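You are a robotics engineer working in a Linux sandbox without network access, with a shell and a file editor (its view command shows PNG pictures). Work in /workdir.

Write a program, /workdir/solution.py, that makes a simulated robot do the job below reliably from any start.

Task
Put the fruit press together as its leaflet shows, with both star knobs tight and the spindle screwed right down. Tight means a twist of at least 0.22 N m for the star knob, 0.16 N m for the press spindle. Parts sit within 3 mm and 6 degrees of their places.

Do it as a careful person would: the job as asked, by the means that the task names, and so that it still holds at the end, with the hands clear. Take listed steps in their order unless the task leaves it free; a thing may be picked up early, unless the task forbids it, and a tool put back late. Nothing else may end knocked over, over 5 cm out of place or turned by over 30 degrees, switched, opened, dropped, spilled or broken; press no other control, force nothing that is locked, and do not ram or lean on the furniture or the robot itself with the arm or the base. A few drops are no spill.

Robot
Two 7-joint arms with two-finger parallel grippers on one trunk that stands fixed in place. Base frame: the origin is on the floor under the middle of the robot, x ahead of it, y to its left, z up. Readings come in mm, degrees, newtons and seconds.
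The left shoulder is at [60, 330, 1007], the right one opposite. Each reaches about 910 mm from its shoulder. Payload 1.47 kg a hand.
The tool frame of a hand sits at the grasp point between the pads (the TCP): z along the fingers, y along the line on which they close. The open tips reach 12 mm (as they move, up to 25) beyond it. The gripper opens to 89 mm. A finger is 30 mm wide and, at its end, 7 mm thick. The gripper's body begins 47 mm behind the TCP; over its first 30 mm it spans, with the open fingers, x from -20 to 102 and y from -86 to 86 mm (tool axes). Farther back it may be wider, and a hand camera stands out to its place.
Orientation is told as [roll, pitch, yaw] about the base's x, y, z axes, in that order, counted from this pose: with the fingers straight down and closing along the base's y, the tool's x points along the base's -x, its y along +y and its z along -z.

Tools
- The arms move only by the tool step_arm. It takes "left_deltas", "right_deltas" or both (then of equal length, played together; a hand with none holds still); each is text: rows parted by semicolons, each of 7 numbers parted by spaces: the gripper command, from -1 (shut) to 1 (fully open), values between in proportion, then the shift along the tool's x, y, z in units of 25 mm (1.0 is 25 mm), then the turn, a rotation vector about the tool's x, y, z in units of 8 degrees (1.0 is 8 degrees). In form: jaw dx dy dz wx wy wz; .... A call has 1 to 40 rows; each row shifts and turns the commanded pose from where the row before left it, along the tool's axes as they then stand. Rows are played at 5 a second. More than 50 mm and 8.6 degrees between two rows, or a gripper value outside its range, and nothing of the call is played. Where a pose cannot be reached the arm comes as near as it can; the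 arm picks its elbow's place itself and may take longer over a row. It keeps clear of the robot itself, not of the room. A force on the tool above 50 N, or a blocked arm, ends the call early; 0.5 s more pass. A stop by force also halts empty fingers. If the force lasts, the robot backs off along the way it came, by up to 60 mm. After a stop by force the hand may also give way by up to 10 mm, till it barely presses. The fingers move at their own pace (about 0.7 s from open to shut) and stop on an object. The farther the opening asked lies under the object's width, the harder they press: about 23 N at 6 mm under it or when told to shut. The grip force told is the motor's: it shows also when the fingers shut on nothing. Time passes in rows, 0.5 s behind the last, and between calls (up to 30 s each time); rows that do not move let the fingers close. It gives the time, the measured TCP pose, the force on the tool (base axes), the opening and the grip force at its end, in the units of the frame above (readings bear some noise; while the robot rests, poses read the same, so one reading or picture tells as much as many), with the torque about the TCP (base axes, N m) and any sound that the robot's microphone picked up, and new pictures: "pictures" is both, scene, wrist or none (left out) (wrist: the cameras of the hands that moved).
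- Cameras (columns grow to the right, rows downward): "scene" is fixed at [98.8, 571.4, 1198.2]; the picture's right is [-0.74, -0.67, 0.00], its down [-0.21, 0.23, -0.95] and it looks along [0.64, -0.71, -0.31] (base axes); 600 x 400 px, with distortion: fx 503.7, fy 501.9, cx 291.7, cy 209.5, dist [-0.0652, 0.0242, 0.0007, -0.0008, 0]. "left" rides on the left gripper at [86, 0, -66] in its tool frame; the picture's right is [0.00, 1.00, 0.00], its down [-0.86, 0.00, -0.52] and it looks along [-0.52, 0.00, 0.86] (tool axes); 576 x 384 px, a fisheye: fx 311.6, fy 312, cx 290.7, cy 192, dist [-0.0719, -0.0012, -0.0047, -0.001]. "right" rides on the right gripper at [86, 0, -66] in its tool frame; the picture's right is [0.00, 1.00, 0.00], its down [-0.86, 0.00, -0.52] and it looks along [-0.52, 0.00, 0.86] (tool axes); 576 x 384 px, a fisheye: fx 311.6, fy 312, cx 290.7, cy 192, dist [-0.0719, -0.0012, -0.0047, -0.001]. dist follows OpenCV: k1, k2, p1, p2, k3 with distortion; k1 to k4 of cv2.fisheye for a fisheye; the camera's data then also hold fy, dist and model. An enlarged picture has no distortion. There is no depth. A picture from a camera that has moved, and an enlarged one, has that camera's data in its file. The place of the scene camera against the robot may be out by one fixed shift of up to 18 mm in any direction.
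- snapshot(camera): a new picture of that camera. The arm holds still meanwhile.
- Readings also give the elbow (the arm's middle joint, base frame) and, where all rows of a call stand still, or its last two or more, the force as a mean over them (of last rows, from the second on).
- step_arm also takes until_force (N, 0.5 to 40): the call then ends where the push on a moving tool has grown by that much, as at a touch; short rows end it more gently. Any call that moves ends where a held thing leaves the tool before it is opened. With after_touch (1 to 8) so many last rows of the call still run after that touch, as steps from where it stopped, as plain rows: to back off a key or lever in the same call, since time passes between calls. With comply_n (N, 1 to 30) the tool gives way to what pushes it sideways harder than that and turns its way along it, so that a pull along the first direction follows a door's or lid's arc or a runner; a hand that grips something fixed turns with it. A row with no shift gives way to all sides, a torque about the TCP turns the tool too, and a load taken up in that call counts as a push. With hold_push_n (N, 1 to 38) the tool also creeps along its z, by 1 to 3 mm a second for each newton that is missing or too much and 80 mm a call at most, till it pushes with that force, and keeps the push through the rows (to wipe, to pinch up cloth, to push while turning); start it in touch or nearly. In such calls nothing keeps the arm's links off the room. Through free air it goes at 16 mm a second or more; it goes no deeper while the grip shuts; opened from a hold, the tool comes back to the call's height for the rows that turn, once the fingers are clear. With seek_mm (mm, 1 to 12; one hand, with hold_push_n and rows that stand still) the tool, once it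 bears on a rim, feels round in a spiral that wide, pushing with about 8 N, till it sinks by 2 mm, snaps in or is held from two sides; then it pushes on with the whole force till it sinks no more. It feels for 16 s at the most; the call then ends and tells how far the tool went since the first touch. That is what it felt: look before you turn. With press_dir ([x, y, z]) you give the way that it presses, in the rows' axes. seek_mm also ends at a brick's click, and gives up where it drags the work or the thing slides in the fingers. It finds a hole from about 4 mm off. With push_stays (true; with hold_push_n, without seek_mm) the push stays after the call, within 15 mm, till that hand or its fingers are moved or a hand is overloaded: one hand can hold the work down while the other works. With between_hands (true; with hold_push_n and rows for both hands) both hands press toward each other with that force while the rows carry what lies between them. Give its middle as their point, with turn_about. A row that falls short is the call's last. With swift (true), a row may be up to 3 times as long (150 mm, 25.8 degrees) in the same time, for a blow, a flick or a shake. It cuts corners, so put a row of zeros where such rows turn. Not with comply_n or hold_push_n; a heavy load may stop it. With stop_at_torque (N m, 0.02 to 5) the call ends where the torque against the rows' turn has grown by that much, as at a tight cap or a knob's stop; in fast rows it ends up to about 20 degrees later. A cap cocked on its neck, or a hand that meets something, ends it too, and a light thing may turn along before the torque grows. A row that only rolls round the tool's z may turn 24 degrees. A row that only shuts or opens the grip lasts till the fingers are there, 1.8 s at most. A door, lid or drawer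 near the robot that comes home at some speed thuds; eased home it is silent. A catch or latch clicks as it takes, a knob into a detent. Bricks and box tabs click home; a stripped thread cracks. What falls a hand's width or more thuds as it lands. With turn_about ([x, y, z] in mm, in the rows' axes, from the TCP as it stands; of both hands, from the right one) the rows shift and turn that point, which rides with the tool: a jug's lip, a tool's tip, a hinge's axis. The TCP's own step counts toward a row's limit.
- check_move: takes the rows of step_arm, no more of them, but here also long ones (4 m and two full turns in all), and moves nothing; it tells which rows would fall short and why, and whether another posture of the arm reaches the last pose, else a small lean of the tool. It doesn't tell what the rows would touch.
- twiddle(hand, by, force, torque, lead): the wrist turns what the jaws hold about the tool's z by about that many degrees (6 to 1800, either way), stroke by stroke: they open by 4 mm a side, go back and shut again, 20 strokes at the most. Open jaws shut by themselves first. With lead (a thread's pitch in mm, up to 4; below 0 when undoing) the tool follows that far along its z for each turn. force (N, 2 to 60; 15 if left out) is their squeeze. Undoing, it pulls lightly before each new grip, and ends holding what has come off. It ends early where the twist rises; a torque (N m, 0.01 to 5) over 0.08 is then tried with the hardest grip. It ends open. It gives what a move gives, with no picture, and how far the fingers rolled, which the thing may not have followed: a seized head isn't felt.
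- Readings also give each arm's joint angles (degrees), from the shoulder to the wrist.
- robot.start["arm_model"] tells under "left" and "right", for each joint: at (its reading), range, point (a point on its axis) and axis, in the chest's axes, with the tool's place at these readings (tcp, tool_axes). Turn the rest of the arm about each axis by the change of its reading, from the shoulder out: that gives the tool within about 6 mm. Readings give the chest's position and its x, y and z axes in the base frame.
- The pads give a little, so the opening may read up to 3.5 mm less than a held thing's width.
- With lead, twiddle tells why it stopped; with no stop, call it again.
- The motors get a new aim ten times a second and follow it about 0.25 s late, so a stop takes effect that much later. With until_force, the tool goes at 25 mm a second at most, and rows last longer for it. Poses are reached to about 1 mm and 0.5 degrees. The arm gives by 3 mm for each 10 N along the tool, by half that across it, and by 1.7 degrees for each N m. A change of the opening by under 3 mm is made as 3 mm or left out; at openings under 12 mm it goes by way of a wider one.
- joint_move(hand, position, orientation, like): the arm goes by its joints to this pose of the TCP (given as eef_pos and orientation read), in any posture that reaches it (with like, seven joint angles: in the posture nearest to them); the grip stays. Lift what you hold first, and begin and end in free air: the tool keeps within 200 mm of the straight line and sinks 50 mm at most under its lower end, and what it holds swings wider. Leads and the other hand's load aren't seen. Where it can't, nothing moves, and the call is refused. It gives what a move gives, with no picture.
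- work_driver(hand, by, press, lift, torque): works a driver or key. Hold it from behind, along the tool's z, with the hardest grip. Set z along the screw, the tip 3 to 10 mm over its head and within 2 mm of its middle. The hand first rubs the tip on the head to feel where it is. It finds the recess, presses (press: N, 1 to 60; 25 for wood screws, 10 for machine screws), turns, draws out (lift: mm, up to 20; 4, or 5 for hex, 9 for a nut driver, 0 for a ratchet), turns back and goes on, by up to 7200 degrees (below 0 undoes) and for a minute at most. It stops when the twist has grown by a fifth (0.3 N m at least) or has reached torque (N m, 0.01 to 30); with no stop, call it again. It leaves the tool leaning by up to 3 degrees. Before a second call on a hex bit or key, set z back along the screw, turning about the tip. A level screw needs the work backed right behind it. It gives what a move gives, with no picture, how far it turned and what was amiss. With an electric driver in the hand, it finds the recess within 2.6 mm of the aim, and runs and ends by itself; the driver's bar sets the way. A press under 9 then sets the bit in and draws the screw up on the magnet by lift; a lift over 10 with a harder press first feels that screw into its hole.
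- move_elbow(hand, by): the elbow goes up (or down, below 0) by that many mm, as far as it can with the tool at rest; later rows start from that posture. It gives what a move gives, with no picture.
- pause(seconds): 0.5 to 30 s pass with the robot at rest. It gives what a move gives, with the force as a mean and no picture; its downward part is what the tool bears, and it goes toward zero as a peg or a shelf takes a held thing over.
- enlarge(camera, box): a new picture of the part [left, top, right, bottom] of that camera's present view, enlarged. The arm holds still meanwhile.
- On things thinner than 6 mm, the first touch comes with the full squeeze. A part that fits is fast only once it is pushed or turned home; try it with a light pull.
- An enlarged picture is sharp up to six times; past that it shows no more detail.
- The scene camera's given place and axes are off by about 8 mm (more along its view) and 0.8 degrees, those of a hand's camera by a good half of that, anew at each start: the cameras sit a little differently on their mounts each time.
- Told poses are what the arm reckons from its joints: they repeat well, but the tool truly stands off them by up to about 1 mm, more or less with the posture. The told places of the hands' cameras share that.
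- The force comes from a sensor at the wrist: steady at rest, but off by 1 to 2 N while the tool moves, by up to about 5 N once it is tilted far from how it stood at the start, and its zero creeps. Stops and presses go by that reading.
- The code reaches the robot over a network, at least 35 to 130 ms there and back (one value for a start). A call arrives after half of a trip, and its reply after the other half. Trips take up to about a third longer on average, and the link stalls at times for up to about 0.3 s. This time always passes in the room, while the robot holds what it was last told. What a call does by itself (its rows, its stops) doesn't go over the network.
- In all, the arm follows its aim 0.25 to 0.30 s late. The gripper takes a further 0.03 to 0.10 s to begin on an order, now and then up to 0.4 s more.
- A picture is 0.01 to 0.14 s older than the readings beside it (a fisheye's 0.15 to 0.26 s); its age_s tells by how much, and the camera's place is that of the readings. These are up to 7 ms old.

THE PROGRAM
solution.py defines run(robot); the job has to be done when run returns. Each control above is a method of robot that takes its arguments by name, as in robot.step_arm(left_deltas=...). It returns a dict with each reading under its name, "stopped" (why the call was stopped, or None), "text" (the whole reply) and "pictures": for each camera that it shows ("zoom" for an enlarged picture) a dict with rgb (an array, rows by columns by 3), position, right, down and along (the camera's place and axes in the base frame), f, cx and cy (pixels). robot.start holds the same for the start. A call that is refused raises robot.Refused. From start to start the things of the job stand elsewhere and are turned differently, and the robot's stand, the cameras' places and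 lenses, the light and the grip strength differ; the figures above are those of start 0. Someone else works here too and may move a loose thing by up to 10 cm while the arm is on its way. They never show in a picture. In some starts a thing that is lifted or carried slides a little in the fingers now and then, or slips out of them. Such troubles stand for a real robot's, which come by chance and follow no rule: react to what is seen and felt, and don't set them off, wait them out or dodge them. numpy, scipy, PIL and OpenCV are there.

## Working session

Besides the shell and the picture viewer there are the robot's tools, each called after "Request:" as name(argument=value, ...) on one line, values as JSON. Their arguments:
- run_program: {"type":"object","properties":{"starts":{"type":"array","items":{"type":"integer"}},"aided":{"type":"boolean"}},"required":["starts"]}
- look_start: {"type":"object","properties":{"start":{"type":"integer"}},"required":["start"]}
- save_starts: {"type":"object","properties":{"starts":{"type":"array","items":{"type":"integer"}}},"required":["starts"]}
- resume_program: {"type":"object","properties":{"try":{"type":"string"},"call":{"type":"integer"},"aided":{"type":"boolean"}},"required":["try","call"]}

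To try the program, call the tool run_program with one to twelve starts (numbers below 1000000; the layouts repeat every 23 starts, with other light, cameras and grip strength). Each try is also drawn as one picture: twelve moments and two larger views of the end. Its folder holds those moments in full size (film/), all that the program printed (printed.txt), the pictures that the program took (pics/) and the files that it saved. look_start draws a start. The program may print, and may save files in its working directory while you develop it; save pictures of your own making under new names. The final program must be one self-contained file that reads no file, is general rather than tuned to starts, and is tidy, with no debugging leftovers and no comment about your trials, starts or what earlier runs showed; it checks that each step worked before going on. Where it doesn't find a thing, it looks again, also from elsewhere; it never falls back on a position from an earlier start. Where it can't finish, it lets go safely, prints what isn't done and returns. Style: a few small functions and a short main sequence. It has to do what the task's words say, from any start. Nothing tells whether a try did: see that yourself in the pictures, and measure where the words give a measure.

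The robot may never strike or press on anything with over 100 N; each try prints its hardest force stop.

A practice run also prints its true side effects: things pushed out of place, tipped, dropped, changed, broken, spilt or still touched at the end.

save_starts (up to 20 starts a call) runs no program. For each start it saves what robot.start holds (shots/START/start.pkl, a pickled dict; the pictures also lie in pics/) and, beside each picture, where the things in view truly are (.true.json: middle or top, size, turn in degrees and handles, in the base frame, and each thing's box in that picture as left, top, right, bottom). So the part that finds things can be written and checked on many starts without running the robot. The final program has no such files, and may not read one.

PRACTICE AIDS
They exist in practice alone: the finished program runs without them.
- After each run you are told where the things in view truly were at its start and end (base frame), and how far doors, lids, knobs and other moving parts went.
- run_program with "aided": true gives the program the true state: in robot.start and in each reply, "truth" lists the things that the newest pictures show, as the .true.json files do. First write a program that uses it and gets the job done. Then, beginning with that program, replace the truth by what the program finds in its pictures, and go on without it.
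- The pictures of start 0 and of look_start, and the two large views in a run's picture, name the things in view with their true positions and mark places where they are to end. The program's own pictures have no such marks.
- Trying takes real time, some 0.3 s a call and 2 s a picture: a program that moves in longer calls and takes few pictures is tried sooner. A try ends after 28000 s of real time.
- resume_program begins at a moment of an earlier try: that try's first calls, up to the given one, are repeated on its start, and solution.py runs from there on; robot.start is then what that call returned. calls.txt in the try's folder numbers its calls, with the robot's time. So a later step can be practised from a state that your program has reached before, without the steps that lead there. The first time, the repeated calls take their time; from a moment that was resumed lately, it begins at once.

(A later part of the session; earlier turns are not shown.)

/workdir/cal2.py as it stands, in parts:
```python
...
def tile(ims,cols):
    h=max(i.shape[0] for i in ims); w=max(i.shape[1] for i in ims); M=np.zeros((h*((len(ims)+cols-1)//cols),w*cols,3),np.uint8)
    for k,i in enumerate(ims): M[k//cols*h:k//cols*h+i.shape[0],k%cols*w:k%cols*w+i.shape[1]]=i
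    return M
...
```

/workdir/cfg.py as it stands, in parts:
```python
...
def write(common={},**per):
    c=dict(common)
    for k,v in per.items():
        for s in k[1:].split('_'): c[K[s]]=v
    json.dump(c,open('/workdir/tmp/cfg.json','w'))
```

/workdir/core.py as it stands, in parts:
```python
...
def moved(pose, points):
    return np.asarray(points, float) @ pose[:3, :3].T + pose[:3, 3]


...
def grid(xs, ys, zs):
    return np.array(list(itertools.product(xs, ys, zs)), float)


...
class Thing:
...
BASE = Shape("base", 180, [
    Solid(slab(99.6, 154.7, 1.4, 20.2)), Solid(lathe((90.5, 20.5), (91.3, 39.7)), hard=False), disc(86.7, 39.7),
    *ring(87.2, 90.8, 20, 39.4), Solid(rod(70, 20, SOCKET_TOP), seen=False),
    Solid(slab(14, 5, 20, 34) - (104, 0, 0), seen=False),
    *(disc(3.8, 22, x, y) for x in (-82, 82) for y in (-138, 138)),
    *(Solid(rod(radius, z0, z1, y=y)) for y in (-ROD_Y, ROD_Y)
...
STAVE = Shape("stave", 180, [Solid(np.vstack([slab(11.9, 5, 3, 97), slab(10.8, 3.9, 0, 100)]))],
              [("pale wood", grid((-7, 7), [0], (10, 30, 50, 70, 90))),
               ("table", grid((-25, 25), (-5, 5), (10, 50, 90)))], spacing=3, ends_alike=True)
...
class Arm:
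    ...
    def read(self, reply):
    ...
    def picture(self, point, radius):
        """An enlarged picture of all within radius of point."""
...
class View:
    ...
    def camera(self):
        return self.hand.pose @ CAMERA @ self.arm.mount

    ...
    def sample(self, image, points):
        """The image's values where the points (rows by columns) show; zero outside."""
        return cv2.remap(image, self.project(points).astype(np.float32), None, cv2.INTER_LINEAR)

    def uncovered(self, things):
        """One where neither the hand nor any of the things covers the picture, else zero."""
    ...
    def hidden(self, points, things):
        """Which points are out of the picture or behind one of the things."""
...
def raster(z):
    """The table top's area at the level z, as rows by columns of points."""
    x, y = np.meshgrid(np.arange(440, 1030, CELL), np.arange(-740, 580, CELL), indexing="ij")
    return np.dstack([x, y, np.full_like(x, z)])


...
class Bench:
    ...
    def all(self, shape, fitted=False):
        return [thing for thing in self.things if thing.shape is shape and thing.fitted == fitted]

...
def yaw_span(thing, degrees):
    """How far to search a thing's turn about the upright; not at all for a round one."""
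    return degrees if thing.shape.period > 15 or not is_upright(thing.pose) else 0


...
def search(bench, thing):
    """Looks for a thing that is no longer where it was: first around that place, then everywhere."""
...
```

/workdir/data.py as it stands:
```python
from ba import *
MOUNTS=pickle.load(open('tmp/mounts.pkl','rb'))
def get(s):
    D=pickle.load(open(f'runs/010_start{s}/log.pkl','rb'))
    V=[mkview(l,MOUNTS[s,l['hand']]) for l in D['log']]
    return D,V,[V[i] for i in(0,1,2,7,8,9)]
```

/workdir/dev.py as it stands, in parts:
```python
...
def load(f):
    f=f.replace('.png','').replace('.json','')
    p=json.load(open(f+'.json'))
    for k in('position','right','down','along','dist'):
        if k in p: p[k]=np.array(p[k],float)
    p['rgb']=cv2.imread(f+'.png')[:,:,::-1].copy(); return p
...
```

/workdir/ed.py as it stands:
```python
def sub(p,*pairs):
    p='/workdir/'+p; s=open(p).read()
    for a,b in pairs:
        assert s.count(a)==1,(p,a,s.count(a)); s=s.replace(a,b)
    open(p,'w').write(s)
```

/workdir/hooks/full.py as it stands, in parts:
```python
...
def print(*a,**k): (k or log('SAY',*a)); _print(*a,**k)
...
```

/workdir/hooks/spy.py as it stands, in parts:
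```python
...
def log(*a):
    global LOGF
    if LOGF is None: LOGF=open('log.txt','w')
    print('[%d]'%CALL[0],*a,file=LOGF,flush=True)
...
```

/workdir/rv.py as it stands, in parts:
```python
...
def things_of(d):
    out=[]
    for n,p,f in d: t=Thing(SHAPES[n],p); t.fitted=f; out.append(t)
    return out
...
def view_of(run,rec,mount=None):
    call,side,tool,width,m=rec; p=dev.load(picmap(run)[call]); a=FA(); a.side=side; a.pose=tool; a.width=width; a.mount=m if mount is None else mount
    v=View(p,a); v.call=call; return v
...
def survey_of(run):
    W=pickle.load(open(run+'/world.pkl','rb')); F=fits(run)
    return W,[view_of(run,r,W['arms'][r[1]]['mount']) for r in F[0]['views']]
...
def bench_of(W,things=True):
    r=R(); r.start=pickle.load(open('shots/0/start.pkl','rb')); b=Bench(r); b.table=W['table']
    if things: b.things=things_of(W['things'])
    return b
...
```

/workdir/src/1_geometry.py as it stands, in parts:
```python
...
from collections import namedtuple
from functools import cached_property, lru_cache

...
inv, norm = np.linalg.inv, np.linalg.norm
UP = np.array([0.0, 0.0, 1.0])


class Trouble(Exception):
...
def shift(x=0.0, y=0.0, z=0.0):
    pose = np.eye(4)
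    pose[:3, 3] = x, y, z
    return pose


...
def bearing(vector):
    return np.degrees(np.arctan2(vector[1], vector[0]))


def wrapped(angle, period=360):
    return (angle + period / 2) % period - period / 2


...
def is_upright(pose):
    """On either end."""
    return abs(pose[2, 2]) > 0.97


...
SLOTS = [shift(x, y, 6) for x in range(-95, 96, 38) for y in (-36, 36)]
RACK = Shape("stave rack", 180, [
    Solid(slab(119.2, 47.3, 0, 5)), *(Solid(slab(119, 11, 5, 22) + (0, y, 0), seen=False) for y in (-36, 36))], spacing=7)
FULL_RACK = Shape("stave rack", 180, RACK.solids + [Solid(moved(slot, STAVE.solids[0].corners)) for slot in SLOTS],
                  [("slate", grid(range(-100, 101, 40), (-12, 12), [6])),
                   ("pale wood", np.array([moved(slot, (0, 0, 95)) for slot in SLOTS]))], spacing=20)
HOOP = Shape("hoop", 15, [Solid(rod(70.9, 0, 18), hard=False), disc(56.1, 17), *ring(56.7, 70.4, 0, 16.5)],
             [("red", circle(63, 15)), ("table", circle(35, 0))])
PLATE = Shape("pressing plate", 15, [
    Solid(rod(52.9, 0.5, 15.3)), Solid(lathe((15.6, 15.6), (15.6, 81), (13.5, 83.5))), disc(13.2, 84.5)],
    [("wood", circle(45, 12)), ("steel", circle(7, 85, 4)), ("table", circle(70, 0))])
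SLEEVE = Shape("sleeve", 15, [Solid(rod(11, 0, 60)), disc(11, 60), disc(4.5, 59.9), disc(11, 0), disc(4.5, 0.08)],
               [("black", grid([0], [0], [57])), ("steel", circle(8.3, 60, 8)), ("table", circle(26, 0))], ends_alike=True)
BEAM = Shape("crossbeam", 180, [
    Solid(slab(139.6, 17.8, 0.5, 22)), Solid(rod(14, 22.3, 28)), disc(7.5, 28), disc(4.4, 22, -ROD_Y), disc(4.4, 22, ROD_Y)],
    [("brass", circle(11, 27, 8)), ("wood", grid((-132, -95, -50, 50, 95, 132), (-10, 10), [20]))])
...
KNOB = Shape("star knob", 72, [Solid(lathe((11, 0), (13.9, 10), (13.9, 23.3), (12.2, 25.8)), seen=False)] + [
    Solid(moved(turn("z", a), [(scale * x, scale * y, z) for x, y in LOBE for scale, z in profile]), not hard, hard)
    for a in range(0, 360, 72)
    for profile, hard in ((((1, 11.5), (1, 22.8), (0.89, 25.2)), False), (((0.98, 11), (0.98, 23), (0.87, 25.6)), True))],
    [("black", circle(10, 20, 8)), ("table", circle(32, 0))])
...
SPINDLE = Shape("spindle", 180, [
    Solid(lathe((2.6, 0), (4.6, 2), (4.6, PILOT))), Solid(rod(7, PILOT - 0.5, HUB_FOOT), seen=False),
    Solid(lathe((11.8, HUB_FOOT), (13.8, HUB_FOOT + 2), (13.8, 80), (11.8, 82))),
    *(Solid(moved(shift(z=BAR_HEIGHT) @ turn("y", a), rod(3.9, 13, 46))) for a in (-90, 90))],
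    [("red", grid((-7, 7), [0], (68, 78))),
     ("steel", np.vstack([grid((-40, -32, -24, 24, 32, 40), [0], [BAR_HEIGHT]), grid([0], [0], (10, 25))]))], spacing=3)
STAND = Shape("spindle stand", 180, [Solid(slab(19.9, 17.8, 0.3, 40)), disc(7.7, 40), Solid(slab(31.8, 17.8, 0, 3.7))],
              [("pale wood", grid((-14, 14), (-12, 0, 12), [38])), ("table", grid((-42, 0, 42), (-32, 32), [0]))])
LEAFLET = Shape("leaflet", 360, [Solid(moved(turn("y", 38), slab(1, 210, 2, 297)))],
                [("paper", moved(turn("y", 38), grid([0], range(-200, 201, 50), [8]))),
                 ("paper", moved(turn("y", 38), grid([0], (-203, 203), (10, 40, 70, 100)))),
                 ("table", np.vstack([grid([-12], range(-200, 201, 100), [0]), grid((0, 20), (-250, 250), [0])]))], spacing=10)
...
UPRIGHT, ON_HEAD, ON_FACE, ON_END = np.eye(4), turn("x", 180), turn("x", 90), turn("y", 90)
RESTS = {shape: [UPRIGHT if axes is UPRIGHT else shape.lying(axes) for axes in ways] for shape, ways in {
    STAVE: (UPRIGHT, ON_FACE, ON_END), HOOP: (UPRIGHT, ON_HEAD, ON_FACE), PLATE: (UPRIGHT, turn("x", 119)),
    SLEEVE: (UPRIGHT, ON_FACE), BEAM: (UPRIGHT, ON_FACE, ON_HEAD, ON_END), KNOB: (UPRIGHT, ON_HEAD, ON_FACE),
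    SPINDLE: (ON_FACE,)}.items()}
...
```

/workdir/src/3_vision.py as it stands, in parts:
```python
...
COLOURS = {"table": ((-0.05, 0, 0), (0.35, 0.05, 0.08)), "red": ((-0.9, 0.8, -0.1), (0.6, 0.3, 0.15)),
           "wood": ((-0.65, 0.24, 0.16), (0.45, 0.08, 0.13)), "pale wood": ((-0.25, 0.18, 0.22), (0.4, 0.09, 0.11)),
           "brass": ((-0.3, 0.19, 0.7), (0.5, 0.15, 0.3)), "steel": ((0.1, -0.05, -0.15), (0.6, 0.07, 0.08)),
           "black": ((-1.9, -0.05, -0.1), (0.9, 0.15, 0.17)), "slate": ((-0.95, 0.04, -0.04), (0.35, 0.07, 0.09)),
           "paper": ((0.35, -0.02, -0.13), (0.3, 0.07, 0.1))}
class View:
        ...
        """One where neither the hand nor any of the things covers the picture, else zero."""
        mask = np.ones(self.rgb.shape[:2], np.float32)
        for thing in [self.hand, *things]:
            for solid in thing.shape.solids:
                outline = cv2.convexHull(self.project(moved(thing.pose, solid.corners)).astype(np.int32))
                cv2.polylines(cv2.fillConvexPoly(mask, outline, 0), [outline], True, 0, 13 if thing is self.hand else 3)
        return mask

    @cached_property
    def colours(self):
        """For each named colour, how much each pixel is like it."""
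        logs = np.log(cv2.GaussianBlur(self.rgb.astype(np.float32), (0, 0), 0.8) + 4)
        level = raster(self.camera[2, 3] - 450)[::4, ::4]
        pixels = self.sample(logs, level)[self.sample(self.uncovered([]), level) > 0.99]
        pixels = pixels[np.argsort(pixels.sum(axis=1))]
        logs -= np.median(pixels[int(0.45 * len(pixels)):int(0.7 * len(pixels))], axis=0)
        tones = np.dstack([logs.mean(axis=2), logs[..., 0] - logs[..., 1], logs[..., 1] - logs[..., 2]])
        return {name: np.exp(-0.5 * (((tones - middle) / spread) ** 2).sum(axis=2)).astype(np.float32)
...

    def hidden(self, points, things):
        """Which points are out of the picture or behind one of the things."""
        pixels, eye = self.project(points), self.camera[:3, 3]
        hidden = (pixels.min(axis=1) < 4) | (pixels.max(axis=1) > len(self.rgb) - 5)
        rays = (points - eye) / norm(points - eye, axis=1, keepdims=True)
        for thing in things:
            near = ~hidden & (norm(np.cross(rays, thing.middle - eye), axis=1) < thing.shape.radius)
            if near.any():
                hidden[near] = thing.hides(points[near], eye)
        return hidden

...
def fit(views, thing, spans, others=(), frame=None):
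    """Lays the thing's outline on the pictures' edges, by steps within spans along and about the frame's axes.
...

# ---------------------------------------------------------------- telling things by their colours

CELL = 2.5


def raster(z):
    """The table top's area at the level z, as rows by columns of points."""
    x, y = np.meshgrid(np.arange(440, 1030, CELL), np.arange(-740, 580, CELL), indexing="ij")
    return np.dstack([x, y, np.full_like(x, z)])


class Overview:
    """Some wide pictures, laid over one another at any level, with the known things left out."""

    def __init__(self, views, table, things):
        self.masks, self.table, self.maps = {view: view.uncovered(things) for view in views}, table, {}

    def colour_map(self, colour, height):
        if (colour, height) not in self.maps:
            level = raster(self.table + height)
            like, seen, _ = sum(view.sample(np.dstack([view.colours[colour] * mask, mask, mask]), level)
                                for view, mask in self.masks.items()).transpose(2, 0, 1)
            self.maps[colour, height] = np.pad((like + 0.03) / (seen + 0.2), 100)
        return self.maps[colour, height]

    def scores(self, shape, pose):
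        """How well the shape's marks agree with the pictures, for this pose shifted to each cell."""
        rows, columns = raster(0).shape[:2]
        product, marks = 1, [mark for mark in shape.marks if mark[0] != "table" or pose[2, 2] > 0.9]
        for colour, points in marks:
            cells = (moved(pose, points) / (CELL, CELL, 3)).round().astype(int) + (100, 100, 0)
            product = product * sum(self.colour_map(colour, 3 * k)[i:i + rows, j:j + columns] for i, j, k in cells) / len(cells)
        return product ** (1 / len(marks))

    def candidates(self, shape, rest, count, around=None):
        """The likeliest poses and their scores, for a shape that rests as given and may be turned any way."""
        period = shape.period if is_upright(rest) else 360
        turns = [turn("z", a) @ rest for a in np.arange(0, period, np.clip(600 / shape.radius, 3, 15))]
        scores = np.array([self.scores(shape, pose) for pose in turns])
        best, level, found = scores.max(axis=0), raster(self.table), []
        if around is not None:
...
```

```bash
cd /workdir; cat > t17.py <<'E'
import re,glob,sys
for run in sorted(sum((glob.glob('runs/%s_*'%a) for a in sys.argv[1:]),[])):
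    last={}; bad={}
    for l in open(run+'/log.txt'):
        m=re.match(r'\[(\d+)\]\s+([lr]) t\d+ (\d+) .*?\[([-\d. ]+)\] \[([-\d. ]+)\] F.* j \[([^]]*)\]',l)
        if not m: continue
        j=[int(float(x)) for x in m.group(6).split()]; s=m.group(2); d='[%s] %s %s %s'%(m.group(1),[round(float(x)) for x in m.group(4).split()],[round(float(x)) for x in m.group(5).split()],j)
        b=abs(j[0])>95 or abs(j[2])>110 or j[5]<-30 or abs(j[4])>150
        if b and not bad.get(s): print(run[5:],s,last.get(s),'->',d.replace(',',''))
        if bad.get(s) and not b: print('      back at',m.group(1))
        bad[s]=b; last[s]=d.replace(',','')
E
python t17.py 014 016 | cut -c1-200; python - <<'E'
import pickle
s=pickle.load(open('/workdir/shots/0/start.pkl','rb')); print(s['arm_model']['left'])
E
```

```text
014_start9 r [241] [619 -540 1082] [0 25 -180] [-92 19 79 100 -14 52 -12] -> [258] [570 97 856] [0 30 180] [-103 -39 141 101 2 26 48]
016_start0 l [53] [617 541 1078] [0 25 -180] [86 -20 -99 101 -15 52 -12] -> [70] [695 303 855] [0 30 135] [124 -50 -118 106 -37 30 -27]
      back at 85
016_start0 r [114] [725 -210 987] [0 30 -90] [-23 50 46 57 -4 78 -80] -> [116] [546 -414 831] [0 30 81] [-115 -49 109 118 20 49 85]
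      back at 122
016_start1 l [150] [454 99 909] [0 42 150] [58 -7 -39 141 -122 -5 111] -> [152] [524 46 846] [0 -23 116] [175 -61 -112 78 -56 101 0]
      back at 158
016_start1 l [198] [494 232 1079] [0 31 180] [36 -30 -17 136 -26 45 33] -> [200] [595 210 877] [0 56 92] [111 -73 -101 113 -19 46 -80]
      back at 208
016_start1 l [208] [619 542 1077] [0 25 -180] [95 -71 -66 95 -75 86 17] -> [225] [708 314 908] [0 40 90] [132 -93 -73 67 -62 90 -68]
      back at 389
016_start1 l [389] [540 614 932] [0 56 135] [71 -103 -77 105 -56 70 -54] -> [391] [661 549 966] [0 6 -160] [115 -56 -100 76 -58 84 28]
      back at 395
016_start1 l [406] [542 477 887] [0 56 122] [72 -98 -88 119 -51 60 -58] -> [408] [622 396 922] [0 6 -173] [112 -47 -100 102 -52 70 32]
      back at 412
016_start1 l [412] [528 385 908] [0 42 -173] [68 -42 -80 147 -103 29 74] -> [414] [594 387 854] [0 20 -120] [116 -40 -107 116 -68 62 103]
      back at 429
016_start1 r [463] [582 -374 864] [0 56 -111] [-78 42 61 118 29 45 -115] -> [465] [549 -291 883] [0 42 -176] [-64 45 91 142 69 -49 -82]
016_start10 l [137] [598 60 1080] [0 31 -180] [-39 17 80 102 -43 55 56] -> [139] [469 110 1081] [0 31 -180] [-85 35 134 126 -53 66 68]
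      back at 141
016_start13 r [124] [630 -110 1080] [0 31 -180] [-87 -17 104 104 7 43 18] -> [126] [630 10 1080] [0 31 -180] [-95 -32 115 86 17 52 23]
      back at 128
016_start13 l [153] [730 520 1080] [0 31 -180] [26 37 -66 78 55 62 -44] -> [155] [600 370 1081] [0 31 180] [95 32 -114 118 48 51 -37]
      back at 157
016_start13 l [157] [730 210 1079] [0 31 180] [65 42 -78 85 49 56 -15] -> [159] [599 60 1079] [0 31 180] [104 46 -97 101 45 56 1]
      back at 161
016_start2 l [47] [466 -111 1080] [0 31 -180] [-61 -26 103 97 3 55 47] -> [49] [596 -58 1078] [0 31 -180] [-90 -32 115 85 15 54 29]
      back at 51
016_start2 l [117] [598 171 1080] [0 31 -180] [-83 17 110 114 -39 48 44] -> [119] [469 221 1080] [0 31 -180] [-107 46 141 136 -52 63 54]
      back at 121
016_start2 r [112] [622 -541 1078] [0 25 -180] [-69 9 49 100 3 51 -24] -> [122] [594 224 913] [0 45 180] [-93 -65 120 70 21 38 50]
      back at 143
016_start2 l [183] [645 178 1080] [0 31 180] [-59 26 90 104 -49 54 46] -> [185] [515 227 1079] [0 31 -180] [-99 42 130 130 -56 62 53]
      back at 187
016_start2 l [218] [621 541 1080] [0 25 180] [-94 37 92 98 -38 60 2] -> [229] [504 -70 1079] [0 31 -180] [-91 -9 137 99 -20 54 57]
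      back at 237
016_start2 r [387] [724 -109 987] [0 28 -90] [-20 66 78 52 -39 81 -60] -> [389] [546 -401 827] [0 30 104] [-119 -28 118 131 -11 30 89]
      back at 395
016_start2 r [635] [711 -114 952] [0 55 -135] [-34 38 60 111 32 0 -72] -> [636] [705 -95 952] [0 55 165] [26 48 21 72 98 -54 -81]
016_start5 r [106] [471 -473 1081] [0 31 180] [-39 -30 13 136 27 48 -40] -> [108] [557 -470 864] [0 56 90] [-108 -75 100 120 24 44 78]
      back at 225
016_start5 r [227] [509 -312 814] [0 30 80] [-94 -74 96 120 49 68 77] -> [228] [509 -313 774] [0 30 80] [-96 -76 101 120 52 64 78]
      back at 230
016_start5 r [230] [509 -313 799] [0 30 80] [-95 -75 98 120 50 66 78] -> [231] [717 -325 983] [0 30 -150] [-138 -32 122 95 58 53 -66]
016_start7 r [100] [751 -205 992] [0 20 -150] [-27 44 55 73 -34 60 -4] -> [102] [626 -312 1081] [0 31 180] [-109 12 115 115 -21 40 17]
      back at 108
016_start7 r [169] [659 -46 1005] [-2 33 -139] [-39 50 82 98 -57 46 14] -> [171] [526 -157 1080] [0 31 -180] [-88 33 126 123 -54 60 58]
      back at 173
016_start7 l [184] [498 32 882] [0 56 -139] [76 25 -25 114 -54 62 128] -> [186] [514 131 903] [0 42 157] [97 18 -90 143 -74 -26 72]
016_start7 r [214] [601 -190 1011] [0 30 -120] [-67 64 102 111 -54 62 -15] -> [216] [477 -291 1079] [0 31 180] [-110 54 137 137 -56 66 47]
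      back at 218
016_start7 r [220] [607 -120 1081] [0 31 180] [-59 20 94 107 -45 54 51] -> [222] [476 -71 1080] [0 31 -180] [-78 28 129 122 -51 64 69]
      back at 230
016_start7 r [230] [519 -243 907] [0 42 -169] [-62 -39 79 148 104 26 -76] -> [232] [635 200 912] [0 30 -90] [-127 -70 124 37 79 77 -72]
      back at 256
016_start7 r [256] [594 -321 1081] [0 31 180] [-84 -42 66 118 56 58 -36] -> [258] [724 -269 1080] [0 31 -180] [-116 -44 95 88 57 59 -25]
      back at 262
016_start7 r [264] [657 -107 921] [0 56 127] [-93 -93 84 88 45 63 62] -> [266] [742 -189 955] [0 6 -168] [-142 -60 114 51 54 87 -19]
      back at 302
016_start7 r [315] [528 172 872] [0 30 -179] [-78 -68 106 88 53 48 26] -> [316] [713 -211 986] [0 30 -180] [-110 -44 105 98 56 45 -21]
      back at 338
016_start7 r [351] [530 170 872] [0 20 179] [-86 -65 109 79 52 60 26] -> [352] [716 -210 987] [0 20 -180] [-119 -48 106 86 51 62 -17]
      back at 373
016_start7 r [390] [476 50 926] [0 56 148] [-57 -84 89 107 36 56 65] -> [392] [597 13 958] [0 6 -147] [-107 -43 120 79 40 73 -21]
      back at 396
016_start7 r [396] [507 -44 948] [0 42 -147] [-53 -41 84 135 92 31 -64] -> [398] [622 -541 1078] [0 25 -180] [-137 -22 101 97 40 61 -46]
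      back at 448
016_start7 r [449] [688 -201 885] [0 45 150] [-95 -99 84 107 89 53 11] -> [450] [688 -200 940] [0 45 149] [-96 -94 80 106 84 56 10]
      back at 453
016_start7 r [453] [595 -260 1080] [0 31 -180] [-93 -68 62 115 76 78 -37] -> [455] [725 -210 1080] [0 31 -180] [-114 -66 76 84 79 77 -24]
      back at 459
016_start7 r [459] [595 -41 1081] [0 31 -180] [-85 -73 67 97 74 79 -9] -> [461] [655 -67 994] [0 56 130] [-98 -99 65 78 59 79 53]
      back at 467
016_start7 r [467] [656 -175 1017] [0 42 -166] [-89 -60 81 115 91 55 -51] -> [469] [620 -540 1080] [0 25 -180] [-135 -44 82 96 64 77 -57]
      back at 501
016_start7 r [506] [559 198 824] [0 50 -165] [-74 -94 98 90 92 32 3] -> [507] [714 -260 1006] [0 50 150] [-102 -81 82 104 77 46 3]
      back at 516
016_start7 r [518] [552 75 839] [0 30 -90] [-95 -65 103 98 96 80 -103] -> [519] [553 75 801] [0 30 -90] [-96 -67 107 98 99 78 -106]
      back at 521
016_start7 r [521] [552 75 826] [0 30 -90] [-95 -65 104 98 97 79 -104] -> [522] [714 -34 1007] [0 30 -180] [-106 -72 83 76 77 70 -5]
016_start8 r [118] [725 -64 999] [0 40 -90] [-20 68 80 54 -32 73 -61] -> [120] [595 -162 1079] [0 31 -180] [-86 14 112 114 -36 47 43]
      back at 122
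016_start8 r [150] [730 -520 1078] [0 31 -180] [-61 34 60 81 -29 51 -1] -> [152] [599 -370 1080] [0 31 -180] [-121 20 122 120 -24 41 12]
      back at 156
016_start8 l [173] [473 185 885] [0 42 161] [68 -10 -58 144 -134 0 122] -> [175] [534 -196 828] [0 30 86] [175 -90 -90 80 -79 61 -22]
{'at': [57.84, -22.07, -19.28, 108.84, -7.17, 91.99, -140.4], 'range': [[-175.0, 175.0], [-116.0, 118.0], [-175.0, 175.0], [-3.0, 181.0], [-175.0, 175.0], [-95.0, 178.0], [-175.0, 175.0]], 'point': [[60.0, 330.0, 0.0], [60.0, 330.0, 0.0], [1.4, 423.2, 271.5], [40.5, 393.5, 290.2], [308.2, 184.5, 379.5], [308.2, 184.5, 379.5], [366.9, 136.0, 282.6]], 'axis': [[0.0, 0.0, -1.0], [0.8466, 0.5323, 0.0], [0.2, -0.318, -0.9267], [0.6362, 0.7615, -0.1241], [-0.7698, 0.6372, -0.0364], [0.6376, 0.7704, 0.0006], [-0.0017, 0.0006, 1.0]], 'slides': [False, False, False, False, False, False, False], 'tcp': [367.2, 135.9, 132.8], 'tool_axes': [[-1.0, 0.0002, -0.0017], [0.0002, 1.0, -0.0006], [0.0017, -0.0006, -1.0]]}
```

```bash
cd /workdir; cp -r src tmp/src_016; cat ba.py | head -40; cat > t18.py <<'E'
from rv import *
import collections
S=collections.defaultdict(list)
for s in (1,2,7,8,10,13):
    run='runs/016_start%d'%s
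    for i,c in enumerate(pickle.load(open(run+'/cases.pkl','rb'))):
        if c.get('pose') is None or c['shape']!='stave': continue
        th=Thing(STAVE,c['pose']); things=things_of(c['things']); base=[t for t in things if t.shape is BASE][0]
        for kind in('wide','close'):
          for r in c[kind]:
            v=view_of(run,r)
            logs = np.log(cv2.GaussianBlur(v.rgb.astype(np.float32), (0, 0), 0.8) + 4)
            level = raster(v.camera[2, 3] - 450)[::4, ::4]
            px = v.sample(logs, level)[v.sample(v.uncovered([]), level) > 0.99]; px = px[np.argsort(px.sum(axis=1))]
            logs -= np.median(px[int(0.45 * len(px)):int(0.7 * len(px))], axis=0)
            tones = np.dstack([logs.mean(axis=2), logs[..., 0] - logs[..., 1], logs[..., 1] - logs[..., 2]])
            for nm,pts,oth in(('stave',moved(th.pose,grid((-5,0,5),[0],range(10,91,10))),things),('base',moved(base.pose,grid(range(-90,91,15),(-145,-135,-105,105,135,145),[20.5])),things+[th]),('table',grid(range(500,900,20),range(-300,300,20),[741]),things+[th])):
                pts=pts[~v.hidden(pts,[v.hand]+oth)]
                if len(pts)>3: S[kind,nm].append(v.sample(tones,pts[None])[0])
print(v.rgb.shape)
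for k,v in S.items():
    a=np.vstack(v); print(k,len(a),np.percentile(a,[5,25,50,75,95],axis=0).T.round(2).tolist())
E
python t18.py
```

```text
"""offline: fits shape dimensions, thing poses and camera mounts to many views"""
from core import *
import pickle, dev, time, scipy.sparse as sp, scipy.sparse.linalg as spl
from cal2 import tile
class FA: pass
def mkview(l,mount=None):
    a=FA(); a.side=l['hand']; a.load=None; Arm.read(a,l['read']); a.mount=np.eye(4) if mount is None else mount; return View(l['pic'],a)
def draw(v,things,others=(),box=None,scale=1):
    im=np.ascontiguousarray(cv2.resize((255*(v.rgb/255.)**.75).astype(np.uint8),None,fx=scale,fy=scale,interpolation=cv2.INTER_CUBIC))
    for t in things:
        P,N,s=v.outline(t,[o for o in others if o is not t],count=120)
        for u in (v.project(P)+.5)*scale-.5: cv2.circle(im,(int(u[0]*16),int(u[1]*16)),14,(0,255,0),-1,cv2.LINE_AA,4)
    return im
def crop(v,things,others=(),size=400,margin=1.15):
    u=np.vstack([v.project(moved(t.pose,t.shape.points)) for t in things]); c=(u.min(0)+u.max(0))/2; h=min(np.ptp(u,axis=0).max()/2*margin+4,288)
    s=size/2/h; im=draw(v,things,others,scale=s); c=c*s
    return cv2.warpAffine(im,np.array([[1,0,round(size/2-c[0])],[0,1,round(size/2-c[1])]],float),(size,size))
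def tagged(v,thing,others,step=3.):
    """outline points as (solid, i, j, t)"""
    out=[]
    for k,s in enumerate(thing.shape.solids):
        if not s.seen: continue
        C=moved(thing.pose,s.corners); U=v.project(C); idx=cv2.convexHull(U.astype(np.float32),returnPoints=False)[:,0]
        acc=0
        for i,j in zip(idx,np.roll(idx,-1)):
            d=U[j]-U[i]; L=norm(d)
            if L<1e-6 or L>3000: continue
            for m in np.arange(-acc%step,L,step): out.append((k,i,j,m/L,d[1]/L,-d[0]/L))
            acc+=L
    out=np.array(out); P=pts(thing.shape,out); W=moved(thing.pose,P)
    ok=~v.hidden(W,[v.hand,thing,*others])
    return out[ok]
def pts(shape,tags):
    off=np.cumsum([0]+[len(s.corners) for s in shape.solids]); C=np.vstack([s.corners for s in shape.solids])
    k=off[tags[:,0].astype(int)]; a=C[k+tags[:,1].astype(int)]; b=C[k+tags[:,2].astype(int)]
    return a+tags[:,3:4]*(b-a)
def bundle(make,dims,obs,poses,pose_sig,mounts,mount_sig,view_sig=(.6,.6,.6,.06,.06,.06),dim_sig=3.,rounds=(3,2,2,1.5,1.5),verbose=True):
    """obs: list of (view, posekey, mountkey, others)"""
    names=list(dims); th=np.array([dims[n] for n in names],float); th0=th.copy(); n=len(th)
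    pk=list(poses); mk=list(mounts); X=np.zeros(6*(len(pk)+len(mk)+len(obs)))
(576, 576, 3)
('wide', 'stave') 1035 [[-0.48, -0.36, -0.28, -0.21, -0.13], [0.17, 0.21, 0.22, 0.23, 0.25], [0.18, 0.21, 0.24, 0.26, 0.28]]
('wide', 'base') 2993 [[-0.88, -0.72, -0.62, -0.51, -0.4], [0.22, 0.24, 0.26, 0.27, 0.31], [0.07, 0.13, 0.17, 0.2, 0.26]]
('wide', 'table') 13252 [[-0.55, -0.18, -0.03, 0.05, 0.16], [-0.01, -0.0, 0.0, 0.02, 0.05], [-0.03, -0.01, 0.0, 0.02, 0.03]]
('close', 'stave') 1102 [[-0.33, -0.14, 0.01, 0.18, 0.35], [-0.21, 0.02, 0.12, 0.17, 0.22], [0.03, 0.1, 0.18, 0.23, 0.29]]
('close', 'table') 1309 [[-0.44, -0.04, 0.15, 0.28, 0.46], [-0.2, -0.13, -0.09, -0.04, -0.0], [-0.18, -0.1, -0.06, -0.02, 0.03]]
('close', 'base') 437 [[-0.61, -0.39, -0.25, -0.06, 0.15], [-0.19, 0.05, 0.1, 0.15, 0.24], [-0.06, 0.0, 0.07, 0.11, 0.22]]
```

```bash
cd /workdir; cat > t19.py <<'E'
from rv import *
import collections
np.set_printoptions(suppress=True,linewidth=200)
for s in (1,2,7,8,10,13):
    run='runs/016_start%d'%s; S=collections.defaultdict(list)
    for i,c in enumerate(pickle.load(open(run+'/cases.pkl','rb'))[:7]):
        if 'wide' not in c: continue
        things=things_of(c['things'])
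        for kind in('wide','close'):
          for r in c[kind]:
            v=view_of(run,r); logs = np.log(cv2.GaussianBlur(v.rgb.astype(np.float32), (0, 0), 0.8) + 4)
            level = raster(740)[14::2, ::2]; px = v.sample(logs, level)[v.sample(v.uncovered(things), level) > 0.99]
            if len(px)<50: continue
            px = px[np.argsort(px.sum(axis=1))]; m=np.median(px[int(0.45 * len(px)):int(0.7 * len(px))], axis=0)
            S[r[1],kind].append([m.mean(),m[0]-m[1],m[1]-m[2]])
    for k,v in sorted(S.items()): print(s,k,len(v),np.mean(v,0).round(3),np.std(v,0).round(3))
E
python t19.py
```

```text
1 ('left', 'close') 12 [4.89 0.09 0.21] [0.1  0.03 0.02]
1 ('left', 'wide') 12 [4.97 0.07 0.21] [0.05 0.   0.01]
1 ('right', 'close') 16 [4.91 0.18 0.3 ] [0.08 0.07 0.08]
1 ('right', 'wide') 16 [5.04 0.12 0.24] [0.05 0.   0.  ]
2 ('left', 'wide') 16 [4.95 0.09 0.22] [0.05 0.   0.01]
2 ('right', 'close') 4 [4.97 0.04 0.17] [0.01 0.   0.01]
2 ('right', 'wide') 12 [5.01 0.03 0.17] [0.04 0.   0.  ]
7 ('left', 'close') 12 [4.91 0.13 0.28] [0.08 0.01 0.01]
7 ('left', 'wide') 8 [4.98 0.11 0.26] [0.03 0.   0.01]
7 ('right', 'close') 14 [4.92 0.13 0.27] [0.1  0.02 0.02]
7 ('right', 'wide') 20 [5.01 0.11 0.25] [0.05 0.   0.01]
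8 ('right', 'close') 8 [4.84 0.05 0.17] [0.08 0.01 0.01]
8 ('right', 'wide') 12 [4.95 0.04 0.15] [0.06 0.   0.  ]
10 ('left', 'close') 8 [4.79 0.07 0.2 ] [0.07 0.   0.01]
10 ('left', 'wide') 20 [4.96 0.06 0.19] [0.05 0.   0.  ]
13 ('left', 'wide') 4 [5.01 0.04 0.18] [0.04 0.   0.  ]
13 ('right', 'close') 4 [5.03 0.12 0.25] [0.04 0.   0.  ]
13 ('right', 'wide') 8 [5.15 0.11 0.22] [0.06 0.   0.  ]
```

```bash
cd /workdir; grep -l "take_stock\|get_bearings" t*.py; cat t14.py | head -50; cat t13.py; cat t15.py
```

```text
t9.py
from t13 import *
for s in (3,5,6):
    b=mk(s); G=goals(b)
    for name,shape,goal in G[:-1]:
        th=b.all(shape)[0]; th.pose=goal.pose; th.fitted=True
    sp=b.all(SPINDLE)[0]; print(s,sp.pose.round(2)[:3], [(t.shape.name,t.pose[:2,3].round()) for t in b.things if norm(t.middle-sp.middle)<200])
    st=[Stance(0,sp.pose@x,sp) for x in SPINDLE.spins]; E=b.efforts(GRIPS[SPINDLE],st,Goal(None,None))
    for (arm,g),e in zip(itertools.product(b.arms,GRIPS[SPINDLE]),E):
        for i in range(2):
            if np.isfinite(e[i]): print('  ',arm.side,tooldesc(arm,st[i].pose@g.pose),e[i].round(1),b.room(arm,g,st[i],0))
"""offline planner test with fallen things"""
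from data import *
import sys
Wd=pickle.load(open('tmp/worlds.pkl','rb'))
SH=dict(base=BASE,rack=RACK,leaflet=LEAFLET,hoop=HOOP,plate=PLATE,beam=BEAM,sleeve=SLEEVE,knob=KNOB,spindle=SPINDLE,stand=STAND,stave=STAVE)
class R: pass
def mk(s,dy=0):
    r=R(); r.start=pickle.load(open(f'shots/{s}/start.pkl','rb')); b=Bench(r)
    b.things=[Thing(SH[k.rstrip('0123456789')],shift(y=dy)@p) for k,p in Wd[s].items()]; return b
def tooldesc(arm,t): return '(%.0f %.0f %.0f) lean%.0f h%.0f rel%.0f %s'%(*t[:3,3],angle_between(t[:3,2],-UP),bearing(t[:3,2]),wrapped(bearing(t[:3,2])-bearing(t[:3,3]-arm.shoulder)),'camup' if t[2,0]>=0 else 'CAMLOW')
def desc(p):
    g=p.grip
    return '%s g%d w%d take %s c%.1f | put %s c%.1f %s'%(p.arm.side[0],[x is g for x in GRIPS[p.take.thing.shape]].index(True),g.width,tooldesc(p.arm,p.take.pose@g.pose),p.take.cost%40,tooldesc(p.arm,p.put.pose@g.pose),p.put.cost,'' if p.goal.host else 'STATION up%.0f'%abs(p.goal.pose[2,2]))
def do(b,name,shape,goal,show=True):
    for n in range(6):
        t=time.time(); p=b.plan(b.all(shape),goal,[])
        if show or not p or p.goal is not goal or n: print(name.ljust(6),desc(p) if p else 'NONE','%.1fs'%(time.time()-t),flush=True)
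        if not p: th=b.all(shape)[0]; break
        th=p.take.thing; th.pose=p.put.pose; th.astray=True; b.active=p.arm
        if p.goal is goal: break
    th.pose=goal.pose; th.fitted=True
    return n+1 if p else 0
def goals(b):
    H=b.all(BASE)[0]; B=H.pose
    return [(str(a),STAVE,Goal(H,B@turn('z',a)@shift(60,0,27)@turn('z',90),112,19,(0,5,9,14))) for a in [0,-60,60,-30,-90,-120,30,-150,90,120,150,180]]+[
     ('hoop',HOOP,Goal(H,B@shift(z=113),40,14,(0,5,9))),('plate',PLATE,Goal(H,B@shift(z=46),105,85)),
     *[('sleeve',SLEEVE,Goal(H,B@shift(0,y,100),106,92)) for y in(-118,118)],('beam',BEAM,Goal(H,B@shift(z=160)@turn('z',90),46,32)),
     *[('knob',KNOB,Goal(H,B@shift(0,y,191),18,0,(0,),60)) for y in(118,-118)],('spind',SPINDLE,Goal(H,B@shift(z=152),52,36,(0,),int(os.environ.get('SW',60))))]
import os
if __name__=='__main__':
  for s in map(int,sys.argv[1:]):
    b=mk(s); print('start',s,b.all(BASE)[0].pose[:3,3])
    for name,shape,goal in goals(b): do(b,name,shape,goal,name in('30','spind'))
from t13 import *
rng=np.random.default_rng(int(sys.argv[1])); which=sys.argv[2]; N=int(sys.argv[3]); out=[]
for k in range(N):
    s=rng.choice([0,1,3,4,5,6]); b=mk(s); G=goals(b)
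    idx=rng.choice([i for i,g in enumerate(G) if which in g[1].name])
    for name,shape,goal in G[:idx]:
        th=b.all(shape)[rng.integers(len(b.all(shape)))]; th.pose=goal.pose; th.fitted=True
    name,shape,goal=G[idx]; th=b.all(shape)[-1]
    for t in b.all(shape)[:-1]: t.fitted=True
    home=th.middle
    while True:
        u=rng.random(); p=home*u+goal.pose[:3,3]*(1-u)+rng.normal(0,70,3); r=rng.integers(len(RESTS[shape])) if shape is not STAVE else rng.choice([1,1,1,2])
        th.pose=shift(p[0],p[1],740)@turn('z',rng.uniform(0,360))@RESTS[shape][r]
        if p[0]>500 and b.gap(raised(th.pose,2),shape.boxes,0,th)>1.5: break
    print('--',s,name,'rest',r,th.middle.round()); th.astray=True
    out.append(do(b,name,shape,goal,len(sys.argv)>4))
print(out)
```

```bash
cd /workdir; python - <<'E'
from ed import sub
s=open('src/3_vision.py').read()
a=s.index('    @cached_property\n    def colours'); b=s.index('    def hidden(self')
s=s[:a]+'''    def tones(self):
        """Brightness, red over green and green over blue, as logarithms."""
        logs = np.log(cv2.GaussianBlur(self.rgb.astype(np.float32), (0, 0), 0.8) + 4)
        return np.dstack([logs.mean(axis=2), logs[..., 0] - logs[..., 1], logs[..., 1] - logs[..., 2]])

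    def table_tones(self, table):
        """The tones of the table top, which fills most of a wide picture."""
        level = grid(range(*TABLE_X, 10), range(*TABLE_Y, 10), [table])[None]
        pixels = self.sample(self.tones(), level)[self.sample(self.uncovered([]), level) > 0.99]
        return np.median(pixels[np.argsort(pixels[:, 0])][int(0.45 * len(pixels)):int(0.7 * len(pixels))], axis=0)

    def likeness(self, colour):
        """How much each pixel is like the named colour."""
        middle, spread = np.float32(COLOURS[colour])
        return np.exp(-0.5 * (((self.tones() - self.arm.table_tones - middle) / spread) ** 2).sum(axis=2))

'''+s[b:]
a=s.index('# ---------------------------------------------------------------- telling things')
s=s[:a]+'''# ---------------------------------------------------------------- telling things by their colours

def placed(values):
    """The poses for rows of x, y, z, slope and yaw."""
    poses = np.tile(np.eye(4), (len(values), 1, 1))
    poses[:, :3, :3], poses[:, :3, 3] = Rotation.from_euler("xz", values[:, 3:], degrees=True).as_matrix(), values[:, :3]
    return poses


class Overview:
    """What some pictures together tell of the colour at any point, with the given things left out."""

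    def __init__(self, views, things):
        self.masks, self.layers = {view: view.uncovered(things) for view in views}, {}

    def agreement(self, colour, points):
        """How much the points (rows by columns) look like the colour."""
        if colour.startswith("no "):
            return 1 - self.agreement(colour[3:], points)
        if colour not in self.layers:
            self.layers[colour] = {view: np.dstack([view.likeness(colour) * mask, mask]) for view, mask in self.masks.items()}
        sums = sum(view.sample(layer, points) for view, layer in self.layers[colour].items())
        return (sums[..., 0] + 0.03) / (sums[..., 1] + 0.2)

    def scores(self, marks, values):
        """How well the marks agree with the pictures at each of the placings."""
        poses = placed(values)
        shares = [self.agreement(colour, points @ poses[:, :3, :3].transpose(0, 2, 1) + poses[:, None, :3, 3]).mean(axis=1)
                  for colour, points in marks]
        return np.prod(shares, axis=0) ** (1 / len(marks))

    def candidates(self, marks, low, high):
        """The likeliest poses of the marks between the placings low and high, as (score, pose) pairs, by a random search."""
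        rng, (colour, points) = np.random.default_rng(0), marks[0]
        tries = rng.uniform(low, high, (10, 16000, 5))
        tries = np.vstack([batch[np.argsort(-self.scores([(colour, rng.choice(points, 2))], batch))[:600]] for batch in tries])
        best = tries[np.argsort(-self.scores(marks, tries))[:150]]
        swing = 50 / norm(points - points.mean(axis=0), axis=1).max(initial=20)
        for spread in (16, 12, 9, 6, 4, 3, 2, 1.5):
            steps = rng.normal(0, spread, (150, 16, 5)) * (1, 1, 1, swing, swing) * rng.integers(0, 2, (150, 16, 5))
            tries = np.clip(np.hstack([best[:, None], best[:, None] + steps]), low, high)
            scores = self.scores(marks, tries.reshape(-1, 5)).reshape(150, -1)
            best = tries[np.arange(150), scores.argmax(axis=1)]
        return list(zip(scores.max(axis=1), placed(best)))


def distinct(candidates, shape, count):
    """The best of the (score, pose) pairs that lie apart."""
    kept = []
    for score, pose in sorted(candidates, key=lambda pair: -pair[0]):
        if len(kept) < count and all(norm(moved(pose, shape.middle) - moved(other, shape.middle)) > 20 for _, other in kept):
            kept.append((score, pose))
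    return kept
'''
open('src/3_vision.py','w').write(s)
sub('src/1_geometry.py',('from functools import cached_property, lru_cache','from functools import lru_cache'),
 ('UP = np.array([0.0, 0.0, 1.0])\n','UP = np.array([0.0, 0.0, 1.0])\nTABLE_X, TABLE_Y = (470, 1030), (-740, 580)\n'))
E
cat > t20.py <<'E'
"""survey regression: stochastic search against the saved worlds"""
from rv import *
import sys,time
def find(bench, views, shape, overview):
    best, least, reach = None, 0.22, 4 + shape.radius / 20
    for rest in [shift(z=4), *RESTS[SPINDLE]] if shape is SPINDLE else [UPRIGHT]:
        marks=[(c,moved(rest,p)) for c,p in shape.marks]
        c=overview.candidates(marks,(TABLE_X[0],TABLE_Y[0],bench.table,0,-200),(TABLE_X[1],TABLE_Y[1],bench.table,0,200))
        for likeness,pose in distinct([(s,p@rest) for s,p in c],shape,4):
            if likeness > least:
                thing = Thing(shape, pose)
                match = fit(views, thing, (reach, reach, 0, 0, 0, yaw_span(thing, 36 if shape is KNOB else 9)), bench.things)
                quality = likeness * match.score * min(2 * match.share, 1)
                if match.score > 0.45 and quality > least:
                    best, least = Thing(shape, match.pose), quality
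    return best,least
for run in sys.argv[1:]:
    run='runs/'+run; W,views=survey_of(run); T=things_of(W['things']); b=bench_of(W,False); out=[]; t0=time.time()
    for side in('left','right'):
        w=np.median([v.table_tones(740) for v in views if v.arm.side==side],axis=0)
        for v in views:
            if v.arm.side==side: v.arm.table_tones=w
    for shape in (BASE,LEAFLET,RACK,HOOP,PLATE,BEAM,SPINDLE,STAND,SLEEVE,SLEEVE,KNOB,KNOB):
        if shape is STAND and b.all(STAND): continue
        th,q=find(b,views,FULL_RACK if shape is RACK else shape,Overview(views,b.things))
        if not th: out.append(shape.name[-5:]+' NONE'); continue
        ref=min([t for t in T if t.shape is shape],key=lambda t:norm(t.pose[:3,3]-th.pose[:3,3])); e=norm(ref.middle-moved(th.pose,shape.middle)); a=wrapped(bearing(ref.pose[:,0])-bearing(th.pose[:,0]),shape.period)
        out.append('%s %.2f'%(shape.name[-4:],q)+(' ERR %.0f/%.0f'%(e,a) if e>2 or (abs(a)>4 and shape.period>15) else '')); b.things.append(Thing(shape,th.pose))
        if shape is RACK: b.things+=[Thing(STAVE,th.pose@s) for s in SLOTS]
        if shape is SPINDLE and is_upright(th.pose): b.things+=[t for t in T if t.shape is STAND]
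    print(run[5:],'%.0fs'%(time.time()-t0),*out,flush=True)
import resource; print(resource.getrusage(0).ru_maxrss/1e3)
E
python build.py; python t20.py 016_start0 016_start1 016_start2 016_start3
```

```text
016_start0 19s base 0.68 ERR 18/0 flet 0.47 rack 0.66 hoop 0.85 late 0.62 beam 0.68 ndle 0.58 eeve 0.61 eeve 0.46 knob 0.63 knob 0.56
016_start1 17s base 0.70 ERR 19/0 flet 0.57 ERR 6/0 rack 0.73 hoop 0.83 late 0.67 beam 0.72 ndle 0.67 eeve 0.73 eeve 0.60 knob 0.59 knob 0.56 ERR 2/-1
016_start2 19s base 0.68 flet 0.43 ERR 8/-0 rack 0.66 hoop 0.91 late 0.62 beam 0.68 ndle 0.71 tand 0.78 eeve 0.71 eeve 0.63 knob 0.56 knob 0.54
016_start3 19s base 0.71 flet 0.51 rack 0.70 hoop 0.89 late 0.70 beam 0.72 ndle 0.57 tand 0.68 eeve 0.75 eeve 0.75 knob 0.53 ERR 7/29 knob 0.51
455.492
```

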